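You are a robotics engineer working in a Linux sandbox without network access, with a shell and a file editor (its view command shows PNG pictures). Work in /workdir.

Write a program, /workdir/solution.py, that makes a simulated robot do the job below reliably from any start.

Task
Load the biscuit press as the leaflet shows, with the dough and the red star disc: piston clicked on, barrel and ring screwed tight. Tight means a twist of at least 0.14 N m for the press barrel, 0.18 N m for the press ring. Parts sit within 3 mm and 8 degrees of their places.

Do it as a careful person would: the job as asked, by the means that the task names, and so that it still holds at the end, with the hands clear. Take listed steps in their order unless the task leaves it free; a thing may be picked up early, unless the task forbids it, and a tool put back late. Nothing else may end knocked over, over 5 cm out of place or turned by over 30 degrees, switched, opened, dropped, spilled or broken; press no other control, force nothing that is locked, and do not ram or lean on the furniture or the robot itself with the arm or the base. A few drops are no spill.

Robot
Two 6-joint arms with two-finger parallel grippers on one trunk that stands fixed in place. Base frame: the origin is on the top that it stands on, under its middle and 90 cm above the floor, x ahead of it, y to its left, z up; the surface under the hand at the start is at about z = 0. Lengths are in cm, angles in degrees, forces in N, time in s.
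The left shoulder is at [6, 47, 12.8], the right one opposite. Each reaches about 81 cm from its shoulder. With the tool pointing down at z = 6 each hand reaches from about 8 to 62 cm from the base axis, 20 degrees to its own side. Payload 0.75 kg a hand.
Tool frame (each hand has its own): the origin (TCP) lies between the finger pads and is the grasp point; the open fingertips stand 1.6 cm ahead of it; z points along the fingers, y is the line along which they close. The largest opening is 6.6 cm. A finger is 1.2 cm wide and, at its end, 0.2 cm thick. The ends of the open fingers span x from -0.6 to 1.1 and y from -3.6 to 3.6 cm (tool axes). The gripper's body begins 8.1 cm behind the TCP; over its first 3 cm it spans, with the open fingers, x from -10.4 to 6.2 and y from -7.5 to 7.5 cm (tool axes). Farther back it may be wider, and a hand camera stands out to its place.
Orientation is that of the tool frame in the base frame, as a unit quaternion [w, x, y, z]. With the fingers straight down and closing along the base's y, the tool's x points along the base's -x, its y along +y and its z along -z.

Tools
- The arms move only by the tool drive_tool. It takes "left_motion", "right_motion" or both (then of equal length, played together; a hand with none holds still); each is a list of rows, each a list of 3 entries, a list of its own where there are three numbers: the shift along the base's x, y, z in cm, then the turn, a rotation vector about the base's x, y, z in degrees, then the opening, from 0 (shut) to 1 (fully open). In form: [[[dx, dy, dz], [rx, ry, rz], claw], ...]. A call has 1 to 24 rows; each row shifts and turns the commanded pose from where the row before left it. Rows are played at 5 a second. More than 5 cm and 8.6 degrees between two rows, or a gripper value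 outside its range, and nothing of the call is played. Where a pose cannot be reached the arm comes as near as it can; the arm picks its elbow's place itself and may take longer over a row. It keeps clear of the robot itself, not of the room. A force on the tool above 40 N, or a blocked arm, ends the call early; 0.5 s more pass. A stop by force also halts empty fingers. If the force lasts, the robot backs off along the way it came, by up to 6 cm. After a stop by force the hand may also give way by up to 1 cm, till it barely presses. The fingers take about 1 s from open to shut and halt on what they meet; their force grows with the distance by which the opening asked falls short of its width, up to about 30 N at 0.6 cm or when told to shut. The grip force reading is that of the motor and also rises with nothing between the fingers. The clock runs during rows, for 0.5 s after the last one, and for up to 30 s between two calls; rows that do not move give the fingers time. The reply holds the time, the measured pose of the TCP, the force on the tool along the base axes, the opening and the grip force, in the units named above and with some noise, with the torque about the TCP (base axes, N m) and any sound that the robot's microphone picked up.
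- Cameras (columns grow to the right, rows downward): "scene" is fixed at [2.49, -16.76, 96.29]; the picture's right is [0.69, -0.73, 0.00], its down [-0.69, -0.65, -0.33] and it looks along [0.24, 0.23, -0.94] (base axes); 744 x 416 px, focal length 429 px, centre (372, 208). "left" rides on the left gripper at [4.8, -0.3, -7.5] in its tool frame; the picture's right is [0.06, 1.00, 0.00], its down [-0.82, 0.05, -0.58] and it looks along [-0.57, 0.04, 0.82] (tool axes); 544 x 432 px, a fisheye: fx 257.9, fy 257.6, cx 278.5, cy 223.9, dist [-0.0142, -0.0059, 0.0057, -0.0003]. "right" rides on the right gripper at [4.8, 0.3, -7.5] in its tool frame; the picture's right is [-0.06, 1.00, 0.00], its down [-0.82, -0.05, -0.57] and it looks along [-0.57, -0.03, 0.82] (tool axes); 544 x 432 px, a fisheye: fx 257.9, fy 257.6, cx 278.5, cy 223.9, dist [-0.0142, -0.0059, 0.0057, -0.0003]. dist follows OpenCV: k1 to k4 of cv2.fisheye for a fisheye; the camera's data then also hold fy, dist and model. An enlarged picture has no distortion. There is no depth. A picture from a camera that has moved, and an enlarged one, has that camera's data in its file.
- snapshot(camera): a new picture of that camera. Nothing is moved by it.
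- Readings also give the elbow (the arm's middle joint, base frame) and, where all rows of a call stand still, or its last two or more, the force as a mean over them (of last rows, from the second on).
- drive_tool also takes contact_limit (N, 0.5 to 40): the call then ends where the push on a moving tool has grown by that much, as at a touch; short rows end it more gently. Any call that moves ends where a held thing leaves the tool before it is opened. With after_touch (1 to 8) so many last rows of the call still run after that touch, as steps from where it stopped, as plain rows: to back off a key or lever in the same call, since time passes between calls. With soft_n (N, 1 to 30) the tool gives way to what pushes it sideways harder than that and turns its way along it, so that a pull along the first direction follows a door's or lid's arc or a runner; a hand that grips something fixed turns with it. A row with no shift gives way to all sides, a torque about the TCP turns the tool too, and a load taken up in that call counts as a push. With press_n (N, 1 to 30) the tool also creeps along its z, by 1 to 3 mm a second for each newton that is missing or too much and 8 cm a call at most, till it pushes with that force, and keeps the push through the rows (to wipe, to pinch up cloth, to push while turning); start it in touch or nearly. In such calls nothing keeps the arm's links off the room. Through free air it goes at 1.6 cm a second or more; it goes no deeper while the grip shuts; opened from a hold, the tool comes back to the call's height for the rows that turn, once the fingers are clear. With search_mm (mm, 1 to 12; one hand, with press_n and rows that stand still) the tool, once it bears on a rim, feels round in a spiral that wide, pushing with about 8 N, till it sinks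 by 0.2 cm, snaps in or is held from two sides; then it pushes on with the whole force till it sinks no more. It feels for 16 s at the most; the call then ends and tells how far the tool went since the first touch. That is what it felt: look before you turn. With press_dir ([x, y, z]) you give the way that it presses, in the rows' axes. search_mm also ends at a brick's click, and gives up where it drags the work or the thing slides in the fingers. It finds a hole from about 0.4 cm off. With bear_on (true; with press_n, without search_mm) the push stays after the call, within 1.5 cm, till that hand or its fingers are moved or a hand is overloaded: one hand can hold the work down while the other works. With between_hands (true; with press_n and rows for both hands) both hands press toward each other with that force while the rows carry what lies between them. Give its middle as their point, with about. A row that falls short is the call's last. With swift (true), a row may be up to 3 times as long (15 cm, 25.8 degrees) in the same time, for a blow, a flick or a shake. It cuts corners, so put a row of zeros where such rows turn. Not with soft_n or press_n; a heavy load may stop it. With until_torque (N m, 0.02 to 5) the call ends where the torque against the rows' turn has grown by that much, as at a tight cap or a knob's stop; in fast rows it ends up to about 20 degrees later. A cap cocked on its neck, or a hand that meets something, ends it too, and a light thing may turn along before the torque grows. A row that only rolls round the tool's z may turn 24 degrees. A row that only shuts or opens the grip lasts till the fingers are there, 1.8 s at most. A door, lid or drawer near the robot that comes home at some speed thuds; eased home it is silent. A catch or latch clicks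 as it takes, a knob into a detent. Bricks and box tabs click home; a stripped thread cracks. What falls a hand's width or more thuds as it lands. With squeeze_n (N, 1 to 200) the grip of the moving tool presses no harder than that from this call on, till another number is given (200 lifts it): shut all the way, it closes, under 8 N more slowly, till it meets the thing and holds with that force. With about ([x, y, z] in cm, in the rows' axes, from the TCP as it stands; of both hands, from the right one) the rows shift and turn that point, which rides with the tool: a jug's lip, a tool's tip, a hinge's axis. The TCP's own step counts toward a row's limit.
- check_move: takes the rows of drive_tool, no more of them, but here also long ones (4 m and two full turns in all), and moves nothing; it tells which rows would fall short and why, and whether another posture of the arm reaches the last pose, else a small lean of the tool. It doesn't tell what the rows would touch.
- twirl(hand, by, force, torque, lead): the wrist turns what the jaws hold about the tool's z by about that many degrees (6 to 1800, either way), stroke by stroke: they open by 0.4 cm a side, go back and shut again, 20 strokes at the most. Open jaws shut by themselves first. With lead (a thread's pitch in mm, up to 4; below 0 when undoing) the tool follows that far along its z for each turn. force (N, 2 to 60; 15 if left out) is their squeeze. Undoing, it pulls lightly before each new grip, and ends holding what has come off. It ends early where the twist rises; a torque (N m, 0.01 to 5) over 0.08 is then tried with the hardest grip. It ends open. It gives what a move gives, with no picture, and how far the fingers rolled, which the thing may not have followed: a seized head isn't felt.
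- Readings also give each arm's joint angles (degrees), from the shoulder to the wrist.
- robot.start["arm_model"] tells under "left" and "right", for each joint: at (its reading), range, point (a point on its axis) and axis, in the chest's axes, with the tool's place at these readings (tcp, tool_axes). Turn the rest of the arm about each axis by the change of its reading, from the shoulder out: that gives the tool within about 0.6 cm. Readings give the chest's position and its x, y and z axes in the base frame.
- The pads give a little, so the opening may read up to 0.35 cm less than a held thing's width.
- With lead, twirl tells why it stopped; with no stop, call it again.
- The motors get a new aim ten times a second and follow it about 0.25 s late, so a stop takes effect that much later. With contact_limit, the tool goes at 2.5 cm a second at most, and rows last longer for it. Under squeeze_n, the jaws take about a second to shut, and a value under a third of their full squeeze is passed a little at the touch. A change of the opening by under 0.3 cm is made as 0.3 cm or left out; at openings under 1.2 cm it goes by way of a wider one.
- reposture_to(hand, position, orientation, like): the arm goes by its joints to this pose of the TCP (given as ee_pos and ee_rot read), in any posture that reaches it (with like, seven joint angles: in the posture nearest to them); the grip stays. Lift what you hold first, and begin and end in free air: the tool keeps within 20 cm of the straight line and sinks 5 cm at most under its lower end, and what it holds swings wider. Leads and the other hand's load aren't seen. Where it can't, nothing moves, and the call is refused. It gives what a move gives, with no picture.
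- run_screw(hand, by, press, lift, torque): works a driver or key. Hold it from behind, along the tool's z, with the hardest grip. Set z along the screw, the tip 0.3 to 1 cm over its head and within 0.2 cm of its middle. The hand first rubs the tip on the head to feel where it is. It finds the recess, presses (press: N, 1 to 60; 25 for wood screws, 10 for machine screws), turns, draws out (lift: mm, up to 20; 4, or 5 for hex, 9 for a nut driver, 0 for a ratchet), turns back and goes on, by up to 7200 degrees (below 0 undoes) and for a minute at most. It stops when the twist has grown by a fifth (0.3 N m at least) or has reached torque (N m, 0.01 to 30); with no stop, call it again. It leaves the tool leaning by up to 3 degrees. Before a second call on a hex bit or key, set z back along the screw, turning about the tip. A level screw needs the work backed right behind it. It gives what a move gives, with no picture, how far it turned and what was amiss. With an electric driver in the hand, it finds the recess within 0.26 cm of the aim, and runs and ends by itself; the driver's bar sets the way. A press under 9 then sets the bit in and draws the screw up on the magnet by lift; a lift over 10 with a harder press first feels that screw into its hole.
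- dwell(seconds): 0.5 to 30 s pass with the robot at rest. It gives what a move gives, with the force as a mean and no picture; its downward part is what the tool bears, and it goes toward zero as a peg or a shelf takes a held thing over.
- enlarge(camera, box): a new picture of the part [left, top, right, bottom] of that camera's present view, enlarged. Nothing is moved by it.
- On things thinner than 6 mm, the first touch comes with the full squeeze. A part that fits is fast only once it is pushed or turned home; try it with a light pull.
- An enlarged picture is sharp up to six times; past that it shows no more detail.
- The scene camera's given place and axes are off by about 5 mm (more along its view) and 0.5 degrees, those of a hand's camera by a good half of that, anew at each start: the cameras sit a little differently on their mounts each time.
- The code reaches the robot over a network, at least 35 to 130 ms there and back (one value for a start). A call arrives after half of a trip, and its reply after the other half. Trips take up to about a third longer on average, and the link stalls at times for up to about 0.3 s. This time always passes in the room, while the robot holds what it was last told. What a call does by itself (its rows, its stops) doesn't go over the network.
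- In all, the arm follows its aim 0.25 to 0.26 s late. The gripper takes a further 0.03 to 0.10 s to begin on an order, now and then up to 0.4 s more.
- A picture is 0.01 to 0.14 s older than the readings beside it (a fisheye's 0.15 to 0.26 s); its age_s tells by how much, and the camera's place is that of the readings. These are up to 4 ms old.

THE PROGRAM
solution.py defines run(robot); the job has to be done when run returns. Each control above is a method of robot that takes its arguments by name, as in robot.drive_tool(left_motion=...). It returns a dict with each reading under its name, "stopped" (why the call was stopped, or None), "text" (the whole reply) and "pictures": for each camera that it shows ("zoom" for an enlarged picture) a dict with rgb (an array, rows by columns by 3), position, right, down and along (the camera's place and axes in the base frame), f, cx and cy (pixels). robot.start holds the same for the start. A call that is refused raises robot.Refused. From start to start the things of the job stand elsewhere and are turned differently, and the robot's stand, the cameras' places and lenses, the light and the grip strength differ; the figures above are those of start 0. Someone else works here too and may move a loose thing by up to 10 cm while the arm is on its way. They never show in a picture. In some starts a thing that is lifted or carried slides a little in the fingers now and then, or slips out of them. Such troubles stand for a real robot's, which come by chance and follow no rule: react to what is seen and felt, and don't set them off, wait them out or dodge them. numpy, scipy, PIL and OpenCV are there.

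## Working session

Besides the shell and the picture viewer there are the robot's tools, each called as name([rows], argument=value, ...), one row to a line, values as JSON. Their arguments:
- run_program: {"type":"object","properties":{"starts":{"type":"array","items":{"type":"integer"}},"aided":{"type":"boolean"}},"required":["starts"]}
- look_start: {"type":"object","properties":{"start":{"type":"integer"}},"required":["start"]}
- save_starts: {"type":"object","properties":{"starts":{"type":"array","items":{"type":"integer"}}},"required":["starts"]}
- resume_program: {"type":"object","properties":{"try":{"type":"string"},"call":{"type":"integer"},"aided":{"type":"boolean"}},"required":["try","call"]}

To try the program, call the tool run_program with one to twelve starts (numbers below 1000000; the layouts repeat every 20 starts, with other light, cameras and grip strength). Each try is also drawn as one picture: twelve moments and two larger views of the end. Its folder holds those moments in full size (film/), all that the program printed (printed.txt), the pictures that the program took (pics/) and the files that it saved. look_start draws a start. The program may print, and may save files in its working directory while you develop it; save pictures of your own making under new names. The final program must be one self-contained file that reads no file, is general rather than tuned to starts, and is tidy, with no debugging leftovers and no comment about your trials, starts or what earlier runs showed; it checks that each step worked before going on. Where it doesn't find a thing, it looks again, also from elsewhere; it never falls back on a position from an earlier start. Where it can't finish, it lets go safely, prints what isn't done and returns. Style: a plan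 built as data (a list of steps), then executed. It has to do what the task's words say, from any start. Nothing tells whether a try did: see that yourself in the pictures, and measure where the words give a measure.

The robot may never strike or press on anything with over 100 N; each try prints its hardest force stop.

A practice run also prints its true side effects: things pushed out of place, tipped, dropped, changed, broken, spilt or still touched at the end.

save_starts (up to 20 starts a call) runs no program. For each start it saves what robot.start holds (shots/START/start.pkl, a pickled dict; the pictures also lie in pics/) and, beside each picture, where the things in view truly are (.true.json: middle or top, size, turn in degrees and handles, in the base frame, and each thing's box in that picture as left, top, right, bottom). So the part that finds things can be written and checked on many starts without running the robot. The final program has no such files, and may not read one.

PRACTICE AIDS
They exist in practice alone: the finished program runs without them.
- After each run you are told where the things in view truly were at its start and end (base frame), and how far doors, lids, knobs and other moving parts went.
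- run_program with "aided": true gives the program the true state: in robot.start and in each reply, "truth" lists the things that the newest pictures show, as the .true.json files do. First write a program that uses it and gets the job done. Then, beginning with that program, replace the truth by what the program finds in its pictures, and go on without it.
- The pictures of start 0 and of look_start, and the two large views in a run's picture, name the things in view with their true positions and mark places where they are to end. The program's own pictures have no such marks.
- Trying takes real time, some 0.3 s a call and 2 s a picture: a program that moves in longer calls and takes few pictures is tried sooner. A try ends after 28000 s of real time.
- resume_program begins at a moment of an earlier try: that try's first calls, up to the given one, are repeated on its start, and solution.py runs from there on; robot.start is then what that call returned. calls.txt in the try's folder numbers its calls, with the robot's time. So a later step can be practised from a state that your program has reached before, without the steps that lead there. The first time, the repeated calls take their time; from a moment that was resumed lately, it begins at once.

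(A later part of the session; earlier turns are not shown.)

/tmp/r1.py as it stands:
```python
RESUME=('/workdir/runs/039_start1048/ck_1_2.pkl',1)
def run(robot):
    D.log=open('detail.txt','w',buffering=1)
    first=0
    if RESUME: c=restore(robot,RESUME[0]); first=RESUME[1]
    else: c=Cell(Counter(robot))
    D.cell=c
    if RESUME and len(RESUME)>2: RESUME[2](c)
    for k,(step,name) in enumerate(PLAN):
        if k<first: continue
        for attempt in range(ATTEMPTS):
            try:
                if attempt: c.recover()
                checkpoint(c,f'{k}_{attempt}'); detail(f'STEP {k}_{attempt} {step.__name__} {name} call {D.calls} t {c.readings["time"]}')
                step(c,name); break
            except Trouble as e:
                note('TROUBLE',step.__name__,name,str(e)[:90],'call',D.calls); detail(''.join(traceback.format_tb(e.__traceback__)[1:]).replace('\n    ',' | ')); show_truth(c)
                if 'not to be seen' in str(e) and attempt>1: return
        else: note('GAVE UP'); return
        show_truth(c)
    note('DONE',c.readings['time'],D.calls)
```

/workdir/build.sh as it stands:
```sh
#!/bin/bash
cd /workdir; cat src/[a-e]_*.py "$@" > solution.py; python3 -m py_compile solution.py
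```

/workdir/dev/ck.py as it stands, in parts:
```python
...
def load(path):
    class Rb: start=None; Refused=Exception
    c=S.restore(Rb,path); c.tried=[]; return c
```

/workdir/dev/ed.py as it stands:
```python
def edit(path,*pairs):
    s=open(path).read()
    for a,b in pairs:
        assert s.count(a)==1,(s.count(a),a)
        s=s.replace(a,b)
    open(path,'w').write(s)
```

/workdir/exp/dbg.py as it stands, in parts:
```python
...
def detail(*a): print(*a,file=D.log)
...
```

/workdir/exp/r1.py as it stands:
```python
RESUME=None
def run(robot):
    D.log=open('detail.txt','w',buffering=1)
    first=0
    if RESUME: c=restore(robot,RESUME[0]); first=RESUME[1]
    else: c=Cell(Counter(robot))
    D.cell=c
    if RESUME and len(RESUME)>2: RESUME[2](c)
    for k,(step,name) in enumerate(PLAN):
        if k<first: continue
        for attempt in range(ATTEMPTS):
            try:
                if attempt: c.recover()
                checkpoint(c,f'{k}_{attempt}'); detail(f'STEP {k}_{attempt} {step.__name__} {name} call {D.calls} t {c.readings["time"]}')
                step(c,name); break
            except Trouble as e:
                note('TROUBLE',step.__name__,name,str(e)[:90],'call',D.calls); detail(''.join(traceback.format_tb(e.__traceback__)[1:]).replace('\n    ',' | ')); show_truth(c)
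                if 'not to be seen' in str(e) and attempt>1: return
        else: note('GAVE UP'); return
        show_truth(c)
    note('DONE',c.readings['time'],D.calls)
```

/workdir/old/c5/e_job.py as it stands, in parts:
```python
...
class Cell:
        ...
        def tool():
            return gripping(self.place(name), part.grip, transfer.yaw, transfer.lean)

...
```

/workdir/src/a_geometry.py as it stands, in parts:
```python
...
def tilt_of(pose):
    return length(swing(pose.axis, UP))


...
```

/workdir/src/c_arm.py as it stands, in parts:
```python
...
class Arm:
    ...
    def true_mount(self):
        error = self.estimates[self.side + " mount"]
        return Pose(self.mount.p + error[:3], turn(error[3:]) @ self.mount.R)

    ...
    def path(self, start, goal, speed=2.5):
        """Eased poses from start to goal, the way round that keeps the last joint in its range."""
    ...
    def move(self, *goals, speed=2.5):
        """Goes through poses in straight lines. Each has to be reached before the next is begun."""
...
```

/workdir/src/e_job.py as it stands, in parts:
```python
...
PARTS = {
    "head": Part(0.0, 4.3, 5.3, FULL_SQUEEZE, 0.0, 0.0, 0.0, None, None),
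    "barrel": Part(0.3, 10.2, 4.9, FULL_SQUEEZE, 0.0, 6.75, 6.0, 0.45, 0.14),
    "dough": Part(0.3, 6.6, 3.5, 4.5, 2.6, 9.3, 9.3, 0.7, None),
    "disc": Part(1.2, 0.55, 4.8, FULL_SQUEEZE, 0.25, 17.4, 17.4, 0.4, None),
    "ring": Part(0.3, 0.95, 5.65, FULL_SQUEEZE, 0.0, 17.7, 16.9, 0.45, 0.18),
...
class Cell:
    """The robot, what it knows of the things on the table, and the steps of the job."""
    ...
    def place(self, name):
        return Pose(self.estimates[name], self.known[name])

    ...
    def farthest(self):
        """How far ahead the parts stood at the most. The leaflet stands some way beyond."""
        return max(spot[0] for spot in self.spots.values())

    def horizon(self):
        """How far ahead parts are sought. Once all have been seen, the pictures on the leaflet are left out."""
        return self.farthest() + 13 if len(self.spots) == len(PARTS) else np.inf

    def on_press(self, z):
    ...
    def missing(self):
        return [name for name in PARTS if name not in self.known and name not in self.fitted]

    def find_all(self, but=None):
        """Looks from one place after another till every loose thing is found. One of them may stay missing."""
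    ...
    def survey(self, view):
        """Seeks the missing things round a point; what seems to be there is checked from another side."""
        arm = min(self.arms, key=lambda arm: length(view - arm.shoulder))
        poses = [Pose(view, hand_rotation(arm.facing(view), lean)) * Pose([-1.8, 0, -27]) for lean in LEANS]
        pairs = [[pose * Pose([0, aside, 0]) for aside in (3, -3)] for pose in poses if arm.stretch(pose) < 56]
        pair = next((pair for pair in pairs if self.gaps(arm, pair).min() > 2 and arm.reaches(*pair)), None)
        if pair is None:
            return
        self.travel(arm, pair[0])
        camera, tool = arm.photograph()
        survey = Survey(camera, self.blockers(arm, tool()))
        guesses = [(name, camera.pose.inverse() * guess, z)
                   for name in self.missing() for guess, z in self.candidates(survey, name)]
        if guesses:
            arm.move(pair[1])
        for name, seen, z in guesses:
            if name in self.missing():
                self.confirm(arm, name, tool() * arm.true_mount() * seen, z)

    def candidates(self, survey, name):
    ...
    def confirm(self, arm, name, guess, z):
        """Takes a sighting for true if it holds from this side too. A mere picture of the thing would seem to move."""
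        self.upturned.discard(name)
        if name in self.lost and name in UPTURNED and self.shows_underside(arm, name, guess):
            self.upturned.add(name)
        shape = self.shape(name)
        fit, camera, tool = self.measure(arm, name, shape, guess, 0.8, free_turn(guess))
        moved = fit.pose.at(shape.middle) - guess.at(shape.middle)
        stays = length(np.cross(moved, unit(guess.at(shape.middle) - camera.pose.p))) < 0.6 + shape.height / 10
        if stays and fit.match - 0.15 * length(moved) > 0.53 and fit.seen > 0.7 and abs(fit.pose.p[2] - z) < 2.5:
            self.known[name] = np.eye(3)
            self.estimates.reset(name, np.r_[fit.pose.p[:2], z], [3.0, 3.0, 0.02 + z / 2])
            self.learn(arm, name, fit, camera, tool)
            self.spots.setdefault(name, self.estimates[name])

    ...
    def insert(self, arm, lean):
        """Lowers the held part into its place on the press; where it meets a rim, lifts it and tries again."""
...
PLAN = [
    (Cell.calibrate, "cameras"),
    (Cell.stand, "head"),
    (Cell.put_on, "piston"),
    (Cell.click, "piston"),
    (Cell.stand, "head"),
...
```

```bash
cd /workdir && grep -v "go.move\|survey.move\|calibrate" runs/047_start2009/detail.txt | cut -c1-220 | head -40; ls runs/047_start2009; python3 - <<'E'
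import json,glob
# leaflet vs parts in all saved starts
import numpy as np
rows=[]
for d in sorted(glob.glob('shots/*')):
    T={}
    for f in glob.glob(d+'/pics/*.true.json'):
        j=json.load(open(f)); j=j if isinstance(j,list) else j.get('things',j)
        for t in j: T[t['name']]=t
    if 'biscuit press leaflet' in T:
        L=T['biscuit press leaflet']; P=[T[n]['centre'] for n in ('press piston','press ring','press barrel','biscuit press head','star disc','dough roll') if n in T]
        rows.append((int(d.split('/')[-1])%20,L['centre'],L['yaw'],L.get('size'),max(p[0] for p in P),max(p[1] for p in P),min(p[1] for p in P), T['biscuit press head']['centre'][:2] if 'biscuit press head' in T else None))
seen=set()
for r in sorted(rows,key=lambda r:r[0]):
    if r[0] not in seen: print(r); seen.add(r[0])
E
```

```text
   TRUTH  piston [21.0, 19.5, 1.3] yaw -90.0 tilt 0 [0.4, 2.2]
   TRUTH  ring [21.0, 28.5, 1.3] yaw -90.0 tilt 0 [0.4, 2.2]
   TRUTH  barrel [31.0, 24.0, 6.4] yaw -90.0 tilt 0 [0.4, 12.4]
   TRUTH  head [27.3, 1.3, 4.4] yaw 129.0 tilt 0 [0.0, 8.7]
   TRUTH  disc [20.8, -14.2, 1.9] yaw -81.0 tilt 0 [1.4, 2.4]
   TRUTH  dough [29.7, -15.2, 4.3] yaw -167.0 tilt 0 [0.4, 8.2]
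STEP 1_0 look all call 7 t 7.6
   candidates ('dark', 3.6, 1.4) 250 1.1s [([26.6, 1.7, 0.1], [-0.01, -0.0, 1.0])]
   candidates ('dark', 1.2, 12.0) 250 0.6s [([29.8, 23.4, 0.3], [0.02, 0.02, 1.0])]
   candidates ('tan', 1.0, 7.8) 250 0.1s [([29.6, -17.2, 0.4], [0.03, 0.01, 1.0]), ([29.7, -17.7, 0.1], [0.03, 0.01, 1.0])]
   candidates ('red', 2.0, 1.0) 250 0.1s [([49.0, 32.6, 1.2], [0.0, -0.0, 1.0])]
   candidates ('dark', 2.35, 1.8) 250 0.6s [([19.5, 27.7, 0.4], [0.02, -0.01, 1.0]), ([48.2, 21.6, 0.3], [-0.01, 0.0, 1.0])]
   candidates ('pale', 0.3, 1.8) 250 0.5s [([19.7, 18.6, 0.4], [0.01, 0.01, 1.0]), ([19.7, 18.6, 0.4], [0.01, 0.01, 1.0])]
   [3] confirm mid [26.62  0.9   7.31] moved [ 0.15 -0.83  0.42] tilt [2.32 1.2 ] match 0.83 seen 1.00
   CONFIRM head guess [26.56  1.74  0.07] tilt 1 z 0.0 -> [28.09  1.52  0.  ] tilt 0
   [4] confirm mid [31.23 24.4   7.21] moved [-0.14 -0.04  0.19] tilt [0.07 0.18] match 0.77 seen 1.00
   CONFIRM barrel guess [31.48 24.45  0.14] tilt 1 z 0.3 -> [31.25 24.47  0.36] tilt 0
   [5] confirm mid [ 30.83 -14.84   5.55] moved [-0.27  1.28  1.23] tilt [ 0.08 -0.02] match 0.82 seen 1.00
   CONFIRM dough guess [ 31.14 -16.02  -0.87] tilt 1 z 0.3 -> [ 30.84 -14.85   0.34] tilt 0
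   [6] confirm mid [50.98 34.22  2.85] moved [ 0.33  0.59 -0.02] tilt [ 12.06 -11.1 ] match 0.63 seen 1.00
   CONFIRM disc guess [50.67 33.65  2.07] tilt 3 z 1.2 -> [50.81 34.37  2.08] tilt 17
   [7] confirm mid [21.17 28.75  1.61] moved [-0.03 -0.04  0.33] tilt [0.11 0.05] match 0.82 seen 1.00
   CONFIRM ring guess [21.22 28.83  0.03] tilt 2 z 0.3 -> [21.17 28.74  0.34] tilt 0
   [8] confirm mid [21.38 19.74  1.5 ] moved [0.   0.03 0.89] tilt [-1.47 -0.64] match 0.98 seen 1.00
   CONFIRM piston guess [21.4  19.73 -0.22] tilt 2 z 0.3 -> [21.37 19.71  0.55] tilt 0
   find head: err 0.9 barrel: err 0.5 dough: err 1.2 disc: err 57.1 ring: err 0.3 piston: err 0.4
FOUND {'head': [28.1, 1.6, -0.0], 'barrel': [31.3, 24.4, 0.3], 'dough': [30.9, -14.9, 0.3], 'disc': [50.8, 34.4, 2.1], 'ring': [21.2, 28.7, 0.3], 'piston': [21.4, 19.7, 0.5]}
   TRUTH  piston [21.0, 19.5, 1.3] yaw -90.0 tilt 0 [0.4, 2.2]
   TRUTH  ring [21.0, 28.5, 1.3] yaw -90.0 tilt 0 [0.4, 2.2]
   TRUTH  barrel [31.0, 24.0, 6.4] yaw -90.0 tilt 0 [0.4, 12.4]
   TRUTH  head [27.3, 1.3, 4.4] yaw 129.0 tilt 0 [0.0, 8.7]
   TRUTH  disc [20.8, -14.2, 1.9] yaw -81.0 tilt 0 [1.4, 2.4]
   TRUTH  dough [29.7, -15.2, 4.3] yaw -167.0 tilt 0 [0.4, 8.2]
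DONE 15.6 19
calls.txt
ck_0_0.pkl
ck_1_0.pkl
detail.txt
film
film.png
o001_calibrate_mount.jpg
o002_calibrate_mount.jpg
o003_confirm.jpg
o004_confirm.jpg
o005_confirm.jpg
o006_confirm.jpg
o007_confirm.jpg
o008_confirm.jpg
pics
printed.txt
solution.py
(0, [59.2, 11.5, 13.3], -88.0, [42.0, 19.3, 26.5], 36.1, 23.1, -18.2, [22.4, -5.9])
(1, [50.1, 8.5, 13.3], -92.0, [42.0, 19.3, 26.5], 28.1, 25.0, -18.2, [13.9, -2.2])
(2, [50.3, 5.8, 13.3], -80.0, [42.0, 19.3, 26.5], 27.3, 18.1, -25.7, [18.0, -5.0])
(3, [60.3, 11.2, 13.3], -89.0, [42.0, 19.3, 26.5], 30.8, 29.4, -13.9, [18.4, 0.6])
(4, [45.1, 11.0, 13.3], -93.0, [42.0, 19.3, 26.5], 25.6, 26.4, -18.2, [22.7, -3.4])
(5, [57.3, 11.7, 13.3], -91.0, [42.0, 19.3, 26.5], 31.8, 30.0, -14.6, [18.0, 0.9])
(6, [53.7, 8.6, 13.3], -91.0, [42.0, 19.3, 26.5], 31.4, 20.3, -27.6, [19.7, -4.3])
(7, [51.9, 14.5, 13.3], -85.0, [42.0, 19.3, 26.5], 32.5, 29.7, -13.0, [23.2, 2.7])
(8, [65.9, 4.2, 13.3], -99.0, [42.0, 19.3, 26.5], 38.8, 20.3, -23.2, [24.2, -9.9])
(9, [51.3, 16.3, 13.3], -95.0, [42.0, 19.3, 26.5], 31.0, 28.5, -15.2, [27.3, 1.3])
(10, [58.8, 13.2, 13.3], -91.0, [42.0, 19.3, 26.5], 35.0, 23.4, -18.6, [19.0, -1.2])
(11, [43.6, 8.6, 13.3], -78.0, [42.0, 19.3, 26.5], 21.0, 23.5, -17.2, [15.6, -3.0])
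(12, [53.8, 3.7, 13.3], -95.0, [42.0, 19.3, 26.5], 27.0, 20.2, -23.4, [21.1, -8.2])
(13, [54.7, 10.1, 13.3], -97.0, [42.0, 19.3, 26.5], 29.7, 23.5, -19.1, [20.1, -0.6])
(14, [48.8, 7.7, 13.3], -97.0, [42.0, 19.3, 26.5], 27.5, 25.5, -18.3, [18.5, 0.5])
(15, [59.5, 1.3, 13.3], -81.0, [42.0, 19.3, 26.5], 38.2, 18.8, -23.2, [30.5, -8.6])
(16, [62.6, 1.6, 13.3], -89.0, [42.0, 19.3, 26.5], 34.8, 19.6, -23.5, [28.0, -6.8])
(17, [63.5, 7.7, 13.3], -94.0, [42.0, 19.3, 26.5], 36.0, 24.4, -20.1, [22.7, 0.1])
(18, [62.2, 1.4, 13.3], -89.0, [42.0, 19.3, 26.5], 34.1, 18.2, -24.0, [25.6, -4.8])
(19, [57.4, 18.1, 13.3], -76.0, [42.0, 19.3, 26.5], 33.5, 34.3, -8.3, [24.6, 8.3])
```

```bash
cd /workdir && python3 - <<'E'
import sys; sys.path.insert(0,'dev')
from ed import edit
edit('src/e_job.py',
('''        """How far ahead parts are sought. Once all have been seen, the pictures on the leaflet are left out."""
        return self.farthest() + 13 if len(self.spots) == len(PARTS) else np.inf
''','''        """How far ahead parts are sought. They stand together; what shows far beyond is a picture on the leaflet."""
        return self.farthest() + 13 if len(self.spots) > 1 else np.inf
'''),
('''            if name in self.missing():
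                self.confirm(arm, name, tool() * arm.true_mount() * seen, z)
''','''            guess = tool() * arm.true_mount() * seen
            if name in self.missing() and guess.p[0] < self.horizon():
                self.confirm(arm, name, guess, z)
'''),
('''        """Takes a sighting for true if it holds from this side too. A mere picture of the thing would seem to move."""
''','''        """Takes a sighting for true if it holds from this side too. A mere picture would seem to move or to tilt."""
'''),
('''        if stays and fit.match - 0.15''','''        stays &= name in self.lost or tilt_of(fit.pose) < 10
        if stays and fit.match - 0.15'''))
E
awk 'length>120 {print FILENAME": "FNR}' src/*.py
cat > exp/s1.py <<'E'
# dev only: only the first search, with the numbers of each confirmation
_confirm=Cell.confirm
def confirm(self,arm,name,guess,z):
    _confirm(self,arm,name,guess,z)
    detail('   CONFIRM',name,'guess',guess.p,'tilt %.0f'%tilt_of(guess),'z',z,'->',self.place(name).p if name in self.known else None, 'tilt %.0f'%tilt_of(self.place(name)) if name in self.known else '')
Cell.confirm=confirm
def look(c,_):
    c.find_all()
PLAN[1:]=[(look,'all')]
E
./build.sh exp/dbg.py exp/r1.py exp/s1.py
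```

```text
(no output)
```

run_program(starts=[2009,3009,3029,3004,3024,3007,3011,3031,3014,3001,3019,3002], aided=true)

```text
start 2009: the program ran to its end; ended at 25 s after 26 calls; force stops 0; side effects: none; picture: runs/048_start2009/film.png
truly, at the start (base frame, cm): biscuit press head middle [27.3, 1.3, 4.4], turned 129.0 degrees; dough roll middle [29.7, -15.2, 4.3], turned -167.0 degrees; star disc middle [20.8, -14.2, 1.9], turned -81.0 degrees; press piston middle [21.0, 19.5, 1.3], turned -90.0 degrees; press barrel middle [31.0, 24.0, 6.4], turned -90.0 degrees; press ring middle [21.0, 28.5, 1.3], turned -90.0 degrees; biscuit press leaflet middle [51.3, 16.3, 13.3], turned -95.0 degrees; bar disc middle [32.3, -22.1, 1.9], turned -81.0 degrees; press parts tray middle [26.0, 24.0, 0.6], turned -90.0 degrees; press disc tray middle [26.5, -18.2, 0.7], turned -81.0 degrees; flower disc middle [22.4, -23.7, 1.9], turned -81.0 degrees; chopping board middle [60.0, -32.0, 0.7], turned 90.0 degrees
truly, at the end (base frame, cm): biscuit press head middle [27.3, 1.3, 4.4], turned 129.0 degrees; dough roll middle [29.7, -15.2, 4.3], turned -167.0 degrees; star disc middle [20.8, -14.2, 1.9], turned -81.0 degrees; press piston middle [21.0, 19.5, 1.3], turned -90.0 degrees; press barrel middle [31.0, 24.0, 6.4], turned -90.0 degrees; press ring middle [21.0, 28.5, 1.3], turned -90.0 degrees; bar disc middle [32.3, -22.1, 1.9], turned -81.0 degrees; flower disc middle [22.4, -23.7, 1.9], turned -81.0 degrees; press disc tray middle [26.5, -18.2, 0.7], turned -81.0 degrees; press parts tray middle [26.0, 24.0, 0.6], turned -90.0 degrees; biscuit press leaflet middle [51.3, 16.3, 13.3], turned -95.0 degrees; chopping board middle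 [60.0, -32.0, 0.7], turned 90.0 degrees
DONE 24.8 26

start 3009: the program ran to its end; ended at 25 s after 23 calls; force stops 0; side effects: none; picture: runs/048_start3009/film.png
truly, at the start (base frame, cm): biscuit press head middle [27.3, 1.2, 4.4], turned 129.0 degrees; dough roll middle [29.7, -15.2, 4.3], turned -167.0 degrees; star disc middle [20.8, -14.2, 1.9], turned -81.0 degrees; press piston middle [21.0, 19.5, 1.3], turned -90.0 degrees; press barrel middle [31.0, 24.0, 6.4], turned -90.0 degrees; press ring middle [21.0, 28.5, 1.3], turned -90.0 degrees; bar disc middle [32.2, -22.1, 1.9], turned -81.0 degrees; biscuit press leaflet middle [51.3, 16.2, 13.3], turned -95.0 degrees; press disc tray middle [26.5, -18.2, 0.7], turned -81.0 degrees; press parts tray middle [26.0, 24.0, 0.6], turned -90.0 degrees; flower disc middle [22.4, -23.7, 1.9], turned -81.0 degrees; chopping board middle [60.0, -32.0, 0.7], turned 90.0 degrees
truly, at the end (base frame, cm): biscuit press head middle [27.3, 1.2, 4.4], turned 129.0 degrees; dough roll middle [29.7, -15.2, 4.3], turned -167.0 degrees; star disc middle [20.8, -14.2, 1.9], turned -81.0 degrees; press piston middle [21.0, 19.5, 1.3], turned -90.0 degrees; press barrel middle [31.0, 24.0, 6.4], turned -90.0 degrees; press ring middle [21.0, 28.5, 1.3], turned -90.0 degrees; bar disc middle [32.2, -22.1, 1.9], turned -81.0 degrees; flower disc middle [22.4, -23.7, 1.9], turned -81.0 degrees; press disc tray middle [26.5, -18.2, 0.7], turned -81.0 degrees; press parts tray middle [26.0, 24.0, 0.6], turned -90.0 degrees; biscuit press leaflet middle [51.3, 16.2, 13.3], turned -95.0 degrees; chopping board middle [60.0, -32.0, 0.7], turned 90.0 degrees
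DONE 24.6 23

start 3029: the program ran to its end; ended at 26 s after 25 calls; force stops 0; side effects: none; picture: runs/048_start3029/film.png
truly, at the start (base frame, cm): biscuit press head middle [27.3, 1.2, 4.4], turned 129.0 degrees; dough roll middle [29.7, -15.2, 4.3], turned -167.0 degrees; star disc middle [20.8, -14.2, 1.9], turned -81.0 degrees; press piston middle [21.0, 19.5, 1.3], turned -90.0 degrees; press barrel middle [31.0, 24.0, 6.4], turned -90.0 degrees; press ring middle [21.0, 28.5, 1.3], turned -90.0 degrees; biscuit press leaflet middle [51.3, 16.2, 13.3], turned -95.0 degrees; press disc tray middle [26.5, -18.2, 0.7], turned -81.0 degrees; press parts tray middle [26.0, 24.0, 0.6], turned -90.0 degrees; bar disc middle [32.2, -22.1, 1.9], turned -81.0 degrees; flower disc middle [22.4, -23.7, 1.9], turned -81.0 degrees
truly, at the end (base frame, cm): biscuit press head middle [27.3, 1.2, 4.4], turned 129.0 degrees; dough roll middle [29.7, -15.2, 4.3], turned -167.0 degrees; star disc middle [20.8, -14.2, 1.9], turned -81.0 degrees; press piston middle [21.0, 19.5, 1.3], turned -90.0 degrees; press barrel middle [31.0, 24.0, 6.4], turned -90.0 degrees; press ring middle [21.0, 28.5, 1.3], turned -90.0 degrees; bar disc middle [32.2, -22.1, 1.9], turned -81.0 degrees; flower disc middle [22.4, -23.7, 1.9], turned -81.0 degrees; press disc tray middle [26.5, -18.2, 0.7], turned -81.0 degrees; press parts tray middle [26.0, 24.0, 0.6], turned -90.0 degrees; biscuit press leaflet middle [51.3, 16.2, 13.3], turned -95.0 degrees; chopping board middle [60.0, -32.0, 0.7], turned 90.0 degrees
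DONE 25.7 25

start 3004: the program ran to its end; ended at 68 s after 49 calls; force stops 0; side effects: none; picture: runs/048_start3004/film.png
truly, at the start (base frame, cm): biscuit press head middle [22.7, -3.4, 4.4], turned -21.0 degrees; dough roll middle [23.9, -17.6, 4.3], turned 177.0 degrees; star disc middle [16.0, -18.2, 1.9], turned -90.0 degrees; press piston middle [12.6, 16.3, 1.3], turned -125.0 degrees; press barrel middle [25.6, 19.2, 6.4], turned -99.0 degrees; press ring middle [18.8, 26.4, 1.3], turned 0.0 degrees; bar disc middle [26.0, -27.8, 1.9], turned -90.0 degrees; press disc tray middle [21.0, -23.0, 0.7], turned -90.0 degrees; biscuit press leaflet middle [45.1, 11.1, 13.3], turned -93.0 degrees; flower disc middle [16.0, -27.8, 1.9], turned -90.0 degrees; press parts tray middle [20.7, 20.0, 0.6], turned -99.0 degrees; chopping board middle [55.0, -37.0, 0.7], turned 90.0 degrees
truly, at the end (base frame, cm): biscuit press head middle [22.7, -3.4, 4.4], turned -21.0 degrees; dough roll middle [23.9, -17.6, 4.3], turned 177.0 degrees; star disc middle [16.0, -18.2, 1.9], turned -90.0 degrees; press piston middle [12.6, 16.3, 1.3], turned -125.0 degrees; press barrel middle [25.6, 19.2, 6.4], turned -99.0 degrees; press ring middle [18.8, 26.4, 1.3], turned 0.0 degrees; bar disc middle [26.0, -27.8, 1.9], turned -90.0 degrees; flower disc middle [16.0, -27.8, 1.9], turned -90.0 degrees; press parts tray middle [20.7, 20.0, 0.6], turned -99.0 degrees; press disc tray middle [21.0, -23.0, 0.7], turned -90.0 degrees; biscuit press leaflet middle [45.1, 11.1, 13.3], turned -93.0 degrees; chopping board middle [55.0, -37.0, 0.7], turned 90.0 degrees
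DONE 67.7 49

start 3024: the program ran to its end; ended at 71 s after 54 calls; force stops 0; side effects: none; picture: runs/048_start3024/film.png
truly, at the start (base frame, cm): biscuit press head middle [22.7, -3.4, 4.4], turned -21.0 degrees; dough roll middle [23.9, -17.6, 4.3], turned 177.0 degrees; star disc middle [16.0, -18.2, 1.9], turned -90.0 degrees; press piston middle [12.6, 16.3, 1.3], turned -125.0 degrees; press barrel middle [25.6, 19.2, 6.4], turned -99.0 degrees; press ring middle [18.8, 26.4, 1.3], turned 0.0 degrees; biscuit press leaflet middle [45.1, 11.0, 13.3], turned -93.0 degrees; bar disc middle [26.0, -27.8, 1.9], turned -90.0 degrees; press disc tray middle [21.0, -23.0, 0.7], turned -90.0 degrees; flower disc middle [16.0, -27.8, 1.9], turned -90.0 degrees; press parts tray middle [20.7, 20.0, 0.6], turned -99.0 degrees; chopping board middle [55.0, -37.0, 0.7], turned 90.0 degrees
truly, at the end (base frame, cm): biscuit press head middle [22.7, -3.4, 4.4], turned -21.0 degrees; dough roll middle [23.9, -17.6, 4.3], turned 177.0 degrees; star disc middle [16.0, -18.2, 1.9], turned -90.0 degrees; press piston middle [12.6, 16.3, 1.3], turned -125.0 degrees; press barrel middle [25.6, 19.2, 6.4], turned -99.0 degrees; press ring middle [18.8, 26.4, 1.3], turned 0.0 degrees; bar disc middle [26.0, -27.8, 1.9], turned -90.0 degrees; flower disc middle [16.0, -27.8, 1.9], turned -90.0 degrees; press parts tray middle [20.7, 20.0, 0.6], turned -99.0 degrees; press disc tray middle [21.0, -23.0, 0.7], turned -90.0 degrees; biscuit press leaflet middle [45.1, 11.0, 13.3], turned -93.0 degrees; chopping board middle [55.0, -37.0, 0.7], turned 90.0 degrees
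DONE 70.3 54

start 3007: the program ran to its end; ended at 36 s after 34 calls; force stops 0; side effects: none; picture: runs/048_start3007/film.png
truly, at the start (base frame, cm): biscuit press head middle [23.2, 2.7, 4.4], turned 46.0 degrees; dough roll middle [27.9, -13.0, 4.3], turned 121.0 degrees; star disc middle [21.1, -12.9, 1.9], turned -97.0 degrees; press piston middle [25.9, 19.5, 1.3], turned -10.0 degrees; press barrel middle [32.5, 25.7, 6.4], turned -87.0 degrees; press ring middle [22.3, 29.7, 1.3], turned -87.0 degrees; bar disc middle [29.9, -23.6, 1.9], turned -97.0 degrees; press parts tray middle [27.5, 25.5, 0.6], turned -87.0 degrees; biscuit press leaflet middle [51.9, 14.6, 13.3], turned -85.0 degrees; press disc tray middle [25.5, -18.2, 0.7], turned -97.0 degrees; flower disc middle [20.0, -22.4, 1.9], turned -97.0 degrees; chopping board middle [60.0, -32.0, 0.7], turned 90.0 degrees
truly, at the end (base frame, cm): biscuit press head middle [23.2, 2.7, 4.4], turned 46.0 degrees; dough roll middle [27.9, -13.0, 4.3], turned 121.0 degrees; star disc middle [21.1, -12.9, 1.9], turned -97.0 degrees; press piston middle [25.9, 19.5, 1.3], turned -10.0 degrees; press barrel middle [32.5, 25.7, 6.4], turned -87.0 degrees; press ring middle [22.3, 29.7, 1.3], turned -87.0 degrees; bar disc middle [29.9, -23.6, 1.9], turned -97.0 degrees; flower disc middle [20.0, -22.4, 1.9], turned -97.0 degrees; press disc tray middle [25.5, -18.2, 0.7], turned -97.0 degrees; press parts tray middle [27.5, 25.5, 0.6], turned -87.0 degrees; biscuit press leaflet middle [51.9, 14.6, 13.3], turned -85.0 degrees; chopping board middle [60.0, -32.0, 0.7], turned 90.0 degrees
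DONE 35.3 34

start 3011: the program ran to its end; ended at 36 s after 31 calls; force stops 0; side effects: none; picture: runs/048_start3011/film.png
truly, at the start (base frame, cm): biscuit press head middle [15.6, -3.0, 4.4], turned -173.0 degrees; dough roll middle [18.4, -17.1, 4.3], turned -43.0 degrees; star disc middle [11.8, -17.2, 1.9], turned -98.0 degrees; press piston middle [10.3, 15.1, 1.3], turned 89.0 degrees; press barrel middle [21.0, 19.0, 6.4], turned -90.0 degrees; press ring middle [11.0, 23.5, 1.3], turned -90.0 degrees; biscuit press leaflet middle [43.6, 8.6, 13.3], turned -78.0 degrees; bar disc middle [20.4, -28.1, 1.9], turned -98.0 degrees; press disc tray middle [16.1, -22.7, 0.7], turned -98.0 degrees; press parts tray middle [16.0, 19.0, 0.6], turned -90.0 degrees; flower disc middle [10.5, -26.7, 1.9], turned -98.0 degrees; chopping board middle [50.0, -37.0, 0.7], turned 90.0 degrees
truly, at the end (base frame, cm): biscuit press head middle [15.6, -3.0, 4.4], turned -173.0 degrees; dough roll middle [18.4, -17.1, 4.3], turned -43.0 degrees; star disc middle [11.8, -17.2, 1.9], turned -98.0 degrees; press piston middle [10.3, 15.1, 1.3], turned 89.0 degrees; press barrel middle [21.0, 19.0, 6.4], turned -90.0 degrees; press ring middle [11.0, 23.5, 1.3], turned -90.0 degrees; bar disc middle [20.4, -28.1, 1.9], turned -98.0 degrees; flower disc middle [10.5, -26.7, 1.9], turned -98.0 degrees; press disc tray middle [16.1, -22.7, 0.7], turned -98.0 degrees; press parts tray middle [16.0, 19.0, 0.6], turned -90.0 degrees; biscuit press leaflet middle [43.6, 8.6, 13.3], turned -78.0 degrees; chopping board middle [50.0, -37.0, 0.7], turned 90.0 degrees
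DONE 35.7 31

start 3031: the program ran to its end; ended at 26 s after 23 calls; force stops 0; side effects: none; picture: runs/048_start3031/film.png
truly, at the start (base frame, cm): biscuit press head middle [15.6, -3.0, 4.4], turned -173.0 degrees; dough roll middle [18.4, -17.1, 4.3], turned -43.0 degrees; star disc middle [11.8, -17.2, 1.9], turned -98.0 degrees; press piston middle [10.3, 15.1, 1.3], turned 89.0 degrees; press barrel middle [21.0, 19.0, 6.4], turned -90.0 degrees; press ring middle [11.0, 23.5, 1.3], turned -90.0 degrees; biscuit press leaflet middle [43.6, 8.6, 13.3], turned -78.0 degrees; bar disc middle [20.4, -28.1, 1.9], turned -98.0 degrees; press disc tray middle [16.1, -22.6, 0.7], turned -98.0 degrees; press parts tray middle [16.0, 19.0, 0.6], turned -90.0 degrees; flower disc middle [10.5, -26.7, 1.9], turned -98.0 degrees; chopping board middle [50.0, -37.0, 0.7], turned 90.0 degrees
truly, at the end (base frame, cm): biscuit press head middle [15.6, -3.0, 4.4], turned -173.0 degrees; dough roll middle [18.4, -17.1, 4.3], turned -43.0 degrees; star disc middle [11.8, -17.2, 1.9], turned -98.0 degrees; press piston middle [10.3, 15.1, 1.3], turned 89.0 degrees; press barrel middle [21.0, 19.0, 6.4], turned -90.0 degrees; press ring middle [11.0, 23.5, 1.3], turned -90.0 degrees; bar disc middle [20.4, -28.1, 1.9], turned -98.0 degrees; press disc tray middle [16.1, -22.6, 0.7], turned -98.0 degrees; flower disc middle [10.5, -26.7, 1.9], turned -98.0 degrees; press parts tray middle [16.0, 19.0, 0.6], turned -90.0 degrees; biscuit press leaflet middle [43.6, 8.6, 13.3], turned -78.0 degrees; chopping board middle [50.0, -37.0, 0.7], turned 90.0 degrees
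DONE 24.9 23

start 3014: the program ran to its end; ended at 29 s after 26 calls; force stops 0; side effects: none; picture: runs/048_start3014/film.png
truly, at the start (base frame, cm): biscuit press head middle [18.5, 0.5, 4.4], turned -45.0 degrees; dough roll middle [23.3, -18.3, 4.3], turned 172.0 degrees; star disc middle [17.1, -17.1, 1.9], turned -106.0 degrees; press piston middle [18.0, 17.5, 1.3], turned -85.0 degrees; press barrel middle [27.5, 22.8, 6.4], turned -85.0 degrees; press ring middle [19.3, 25.5, 1.3], turned -9.0 degrees; biscuit press leaflet middle [48.8, 7.7, 13.3], turned -97.0 degrees; press parts tray middle [22.6, 22.4, 0.6], turned -85.0 degrees; press disc tray middle [20.6, -23.1, 0.7], turned -106.0 degrees; bar disc middle [24.0, -29.1, 1.9], turned -106.0 degrees; flower disc middle [14.4, -26.3, 1.9], turned -106.0 degrees; chopping board middle [55.0, -37.0, 0.7], turned 90.0 degrees
truly, at the end (base frame, cm): biscuit press head middle [18.5, 0.5, 4.4], turned -45.0 degrees; dough roll middle [23.3, -18.3, 4.3], turned 172.0 degrees; star disc middle [17.1, -17.1, 1.9], turned -106.0 degrees; press piston middle [18.0, 17.5, 1.3], turned -85.0 degrees; press barrel middle [27.5, 22.8, 6.4], turned -85.0 degrees; press ring middle [19.3, 25.5, 1.3], turned -9.0 degrees; press parts tray middle [22.6, 22.4, 0.6], turned -85.0 degrees; biscuit press leaflet middle [48.8, 7.7, 13.3], turned -97.0 degrees; press disc tray middle [20.6, -23.1, 0.7], turned -106.0 degrees; flower disc middle [14.4, -26.3, 1.9], turned -106.0 degrees; bar disc middle [24.0, -29.1, 1.9], turned -106.0 degrees
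DONE 28.6 26

start 3001: the program ran to its end; ended at 26 s after 23 calls; force stops 0; side effects: none; picture: runs/048_start3001/film.png
truly, at the start (base frame, cm): biscuit press head middle [13.9, -2.2, 4.4], turned -75.0 degrees; dough roll middle [22.3, -18.2, 4.3], turned 18.0 degrees; star disc middle [16.0, -18.2, 1.9], turned -90.0 degrees; press piston middle [20.2, 16.2, 1.3], turned 17.0 degrees; press barrel middle [28.1, 21.6, 6.4], turned -102.0 degrees; press ring middle [17.7, 25.0, 1.3], turned -170.0 degrees; biscuit press leaflet middle [50.1, 8.5, 13.3], turned -92.0 degrees; bar disc middle [26.0, -27.8, 1.9], turned -90.0 degrees; press disc tray middle [21.0, -23.0, 0.7], turned -90.0 degrees; flower disc middle [16.0, -27.8, 1.9], turned -90.0 degrees; press parts tray middle [23.2, 22.6, 0.6], turned -102.0 degrees; chopping board middle [55.0, -37.0, 0.7], turned 90.0 degrees
truly, at the end (base frame, cm): biscuit press head middle [13.9, -2.2, 4.4], turned -75.0 degrees; dough roll middle [22.3, -18.2, 4.3], turned 18.0 degrees; star disc middle [16.0, -18.2, 1.9], turned -90.0 degrees; press piston middle [20.2, 16.2, 1.3], turned 17.0 degrees; press barrel middle [28.1, 21.6, 6.4], turned -102.0 degrees; press ring middle [17.7, 25.0, 1.3], turned -170.0 degrees; bar disc middle [26.0, -27.8, 1.9], turned -90.0 degrees; press disc tray middle [21.0, -23.0, 0.7], turned -90.0 degrees; flower disc middle [16.0, -27.8, 1.9], turned -90.0 degrees; press parts tray middle [23.2, 22.6, 0.6], turned -102.0 degrees; biscuit press leaflet middle [50.1, 8.5, 13.3], turned -92.0 degrees; chopping board middle [55.0, -37.0, 0.7], turned 90.0 degrees
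DONE 24.9 23

start 3019: the program ran to its end; ended at 37 s after 33 calls; force stops 0; side effects: none; picture: runs/048_start3019/film.png
truly, at the start (base frame, cm): biscuit press head middle [24.6, 8.3, 4.4], turned -124.0 degrees; dough roll middle [31.2, -8.3, 4.3], turned -93.0 degrees; star disc middle [21.2, -7.8, 1.9], turned -93.0 degrees; press piston middle [23.6, 25.3, 1.3], turned -88.0 degrees; press barrel middle [33.5, 30.1, 6.4], turned -88.0 degrees; press ring middle [23.3, 34.3, 1.3], turned -88.0 degrees; press parts tray middle [28.5, 30.0, 0.6], turned -88.0 degrees; tea towel middle [49.9, -63.0, 0.3], its own corners [[61.1, -72.1, 0.1], [61.2, -71.4, 0.3], [60.3, -71.6, 0.5], [60.1, -71.9, 0.6]], 26% lying open; biscuit press leaflet middle [57.4, 18.1, 13.3], turned -76.0 degrees; chopping board middle [60.0, -27.0, 0.7], turned 90.0 degrees; bar disc middle [30.7, -17.9, 1.9], turned -93.0 degrees; flower disc middle [20.7, -17.4, 1.9], turned -93.0 degrees; press disc tray middle [26.0, -12.8, 0.7], turned -93.0 degrees
truly, at the end (base frame, cm): biscuit press head middle [24.6, 8.3, 4.4], turned -124.0 degrees; dough roll middle [31.2, -8.3, 4.3], turned -93.0 degrees; star disc middle [21.2, -7.8, 1.9], turned -93.0 degrees; press piston middle [23.6, 25.3, 1.3], turned -88.0 degrees; press barrel middle [33.5, 30.1, 6.4], turned -88.0 degrees; press ring middle [23.3, 34.3, 1.3], turned -88.0 degrees; biscuit press leaflet middle [57.4, 18.1, 13.3], turned -76.0 degrees; flower disc middle [20.7, -17.4, 1.9], turned -93.0 degrees; bar disc middle [30.7, -17.9, 1.9], turned -93.0 degrees; press parts tray middle [28.5, 30.0, 0.6], turned -88.0 degrees; press disc tray middle [26.0, -12.8, 0.7], turned -93.0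 degrees
DONE 37.1 33

start 3002: the program ran to its end; ended at 26 s after 24 calls; force stops 0; side effects: none; picture: runs/048_start3002/film.png
truly, at the start (base frame, cm): biscuit press head middle [18.0, -5.0, 4.4], turned 51.0 degrees; dough roll middle [24.3, -25.7, 4.3], turned -4.0 degrees; star disc middle [16.0, -23.2, 1.9], turned -90.0 degrees; press piston middle [20.2, 11.9, 1.3], turned 11.0 degrees; press barrel middle [27.3, 17.2, 6.4], turned -70.0 degrees; press ring middle [16.4, 18.1, 1.3], turned -70.0 degrees; biscuit press leaflet middle [50.3, 5.8, 13.3], turned -80.0 degrees; press parts tray middle [22.6, 15.5, 0.6], turned -70.0 degrees; bar disc middle [26.0, -32.8, 1.9], turned -90.0 degrees; press disc tray middle [21.0, -28.0, 0.7], turned -90.0 degrees; flower disc middle [16.0, -32.8, 1.9], turned -90.0 degrees; chopping board middle [55.0, -42.0, 0.7], turned 90.0 degrees
truly, at the end (base frame, cm): biscuit press head middle [18.0, -5.0, 4.4], turned 51.0 degrees; dough roll middle [24.3, -25.7, 4.3], turned -4.0 degrees; star disc middle [16.0, -23.2, 1.9], turned -90.0 degrees; press piston middle [20.2, 11.9, 1.3], turned 11.0 degrees; press barrel middle [27.3, 17.2, 6.4], turned -70.0 degrees; press ring middle [16.4, 18.1, 1.3], turned -70.0 degrees; bar disc middle [26.0, -32.8, 1.9], turned -90.0 degrees; press disc tray middle [21.0, -28.0, 0.7], turned -90.0 degrees; flower disc middle [16.0, -32.8, 1.9], turned -90.0 degrees; press parts tray middle [22.6, 15.5, 0.6], turned -70.0 degrees; biscuit press leaflet middle [50.3, 5.8, 13.3], turned -80.0 degrees; chopping board middle [55.0, -42.0, 0.7], turned 90.0 degrees
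DONE 25.1 24
```

```bash
cd /workdir && grep -H "   find" runs/048*/detail.txt | sed 's/runs.048_start//; s/.detail.txt//'; echo; grep "candidates\|CONFIRM\|confirm mid" runs/048_start3004/detail.txt | cut -c1-170
```

```text
2009:   find head: err 0.9 barrel: err 0.5 dough: err 0.8 disc: err 0.8 ring: err 0.3 piston: err 0.4
3001:   find head: err 0.8 barrel: err 0.4 dough: err 0.5 disc: err 0.5 ring: err 0.2 piston: err 0.3
3002:   find head: err 0.7 barrel: err 0.6 dough: err 0.3 disc: err 0.4 ring: err 0.7 piston: err 0.5
3004:   find head: err 1.7 barrel: err 1.6 dough: err 0.6 disc: err 0.5 ring: err 1.6 piston: err 1.6
3007:   find head: err 1.0 barrel: err 0.8 dough: err 1.4 disc: err 1.3 ring: err 0.7 piston: err 0.8
3009:   find head: err 0.9 barrel: err 0.5 dough: err 1.6 disc: err 0.7 ring: err 0.2 piston: err 0.4
3011:   find head: err 0.4 barrel: err 0.2 dough: err 0.2 disc: err 0.5 ring: err 0.1 piston: err 0.2
3014:   find head: err 0.2 barrel: err 0.9 dough: err 0.1 disc: err 0.2 ring: err 0.6 piston: err 0.6
3019:   find head: err 0.3 barrel: err 0.3 dough: err 0.2 disc: err 0.6 ring: err 0.2 piston: err 0.2
3024:   find head: err 1.6 barrel: err 1.5 dough: err 0.5 disc: err 0.4 ring: err 1.5 piston: err 1.4
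3029:   find head: err 0.8 barrel: err 0.5 dough: err 0.9 disc: err 0.9 ring: err 0.3 piston: err 0.4
3031:   find head: err 0.4 barrel: err 0.4 dough: err 0.3 disc: err 0.5 ring: err 0.2 piston: err 0.3

   candidates ('dark', 3.6, 1.4) 247 1.0s []
   candidates ('dark', 1.2, 12.0) 247 0.6s [([25.0, 20.6, 0.2], [0.01, -0.0, 1.0])]
   candidates ('tan', 1.0, 7.8) 247 0.1s []
   candidates ('red', 2.0, 1.0) 247 0.2s []
   candidates ('dark', 2.35, 1.8) 247 0.6s [([17.3, 28.3, 0.3], [0.03, -0.02, 1.0]), ([40.9, 17.5, 0.2], [0.0, 0.01, 1.0])]
   candidates ('pale', 0.3, 1.8) 247 0.5s [([11.0, 17.8, 0.4], [0.01, 0.0, 1.0]), ([11.0, 17.8, 0.4], [0.01, 0.0, 1.0])]
   [3] confirm mid [24.96 21.2   7.3 ] moved [-0.04  0.6   0.21] tilt [ 3.47 -2.58] match 0.73 seen 1.00
   CONFIRM barrel guess [24.97 20.63  0.21] tilt 0 z 0.3 -> [27.18 19.56  0.34] tilt 0
   [4] confirm mid [20.26 26.74  1.49] moved [0.08 0.01 0.87] tilt [-0.41  0.1 ] match 0.79 seen 0.61
   CONFIRM ring guess [20.23 26.71 -0.63] tilt 2 z 0.3 -> None 
   [5] confirm mid [42.9  16.7   1.92] moved [-0.84  0.52 -0.57] tilt [-6.49  5.19] match 0.34 seen 0.86
   CONFIRM ring guess [43.81 16.13  1.24] tilt 4 z 0.3 -> None 
   [6] confirm mid [14.29 16.48  1.62] moved [0.3  0.22 1.35] tilt [0.14 0.38] match 0.92 seen 1.00
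   CONFIRM piston guess [14.03 16.24 -0.56] tilt 4 z 0.3 -> [14.36 16.47  0.49] tilt 0
   candidates ('dark', 3.6, 1.4) 179 0.9s [([22.4, -3.4, 0.1], [0.01, -0.0, 1.0])]
   candidates ('tan', 1.0, 7.8) 179 0.1s [([23.9, -17.5, 0.4], [-0.05, -0.02, 1.0]), ([23.9, -17.5, 0.4], [-0.05, -0.02, 1.0])]
   candidates ('red', 2.0, 1.0) 179 0.1s [([15.3, -17.9, 1.2], [0.0, 0.0, 1.0]), ([15.3, -17.9, 1.2], [0.0, 0.0, 1.0])]
   candidates ('dark', 2.35, 1.8) 179 0.5s []
   [7] confirm mid [22.6  -3.15  7.07] moved [0.09 0.29 0.2 ] tilt [ 1.04 -0.27] match 0.65 seen 0.31
   CONFIRM head guess [22.44 -3.42  0.05] tilt 1 z 0.0 -> None 
   [8] confirm mid [ 23.44 -17.42   5.78] moved [-0.16  0.17  0.23] tilt [ 1.44 -0.74] match 0.72 seen 1.00
   CONFIRM dough guess [ 23.88 -17.48   0.37] tilt 3 z 0.3 -> [ 24.44 -17.85   0.31] tilt 0
   [9] confirm mid [ 16.47 -18.17   1.86] moved [0.04 0.05 0.19] tilt [ 2.52 -0.22] match 0.76 seen 1.00
   CONFIRM disc guess [ 16.45 -18.23   0.87] tilt 1 z 1.2 -> [ 16.52 -18.19   1.18] tilt 0
   candidates ('dark', 3.6, 1.4) 133 0.8s [([24.3, -3.0, -0.1], [0.02, 0.01, 1.0]), ([24.3, -3.0, -0.1], [0.02, 0.01, 1.0])]
   candidates ('dark', 2.35, 1.8) 133 0.4s [([17.5, -17.8, 0.3], [0.0, -0.0, 1.0])]
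   [10] confirm mid [24.45 -3.13  6.57] moved [ 0.03 -0.15 -0.12] tilt [-0.15 -0.15] match 0.82 seen 1.00
   CONFIRM head guess [24.3  -3.05 -0.13] tilt 1 z 0.0 -> [24.39 -2.97 -0.  ] tilt 0
   [11] confirm mid [ 17.76 -18.24   1.16] moved [ 0.28 -0.49 -0.69] tilt [-3.32 -2.84] match 0.30 seen 0.55
   CONFIRM ring guess [ 17.48 -17.75   0.59] tilt 0 z 0.3 -> None 
   candidates ('dark', 2.35, 1.8) 151 0.5s [([23.8, 18.6, 0.3], [0.0, -0.0, 1.0]), ([23.7, 18.6, 0.3], [0.01, -0.0, 1.0])]
   [12] confirm mid [24.51 19.97  2.13] moved [0.67 1.38 0.55] tilt [0.51 0.77] match 0.17 seen 0.54
   CONFIRM ring guess [23.84 18.59  0.32] tilt 0 z 0.3 -> None 
   [13] confirm mid [23.49 18.25  1.43] moved [-0.21 -0.31 -0.1 ] tilt [-0.27  0.56] match 0.06 seen 0.74
   CONFIRM ring guess [23.69 18.56  0.28] tilt 0 z 0.3 -> None 
   candidates ('dark', 2.35, 1.8) 155 0.5s []
   candidates ('dark', 2.35, 1.8) 184 0.5s [([20.3, 26.9, 0.2], [-0.01, -0.01, 1.0]), ([19.3, 26.4, 0.2], [-0.01, -0.01, 1.0])]
   [14] confirm mid [20.29 26.87  1.59] moved [ 0.04 -0.01  0.1 ] tilt [-0.43 -0.12] match 0.78 seen 1.00
   CONFIRM ring guess [20.26 26.89  0.24] tilt 1 z 0.3 -> [20.3  26.81  0.32] tilt 0
```

```bash
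cd /workdir && mkdir -p old/c10b && cp src/*.py old/c10b/ && ./build.sh && wc -l solution.py
```

```text
1601 solution.py
```

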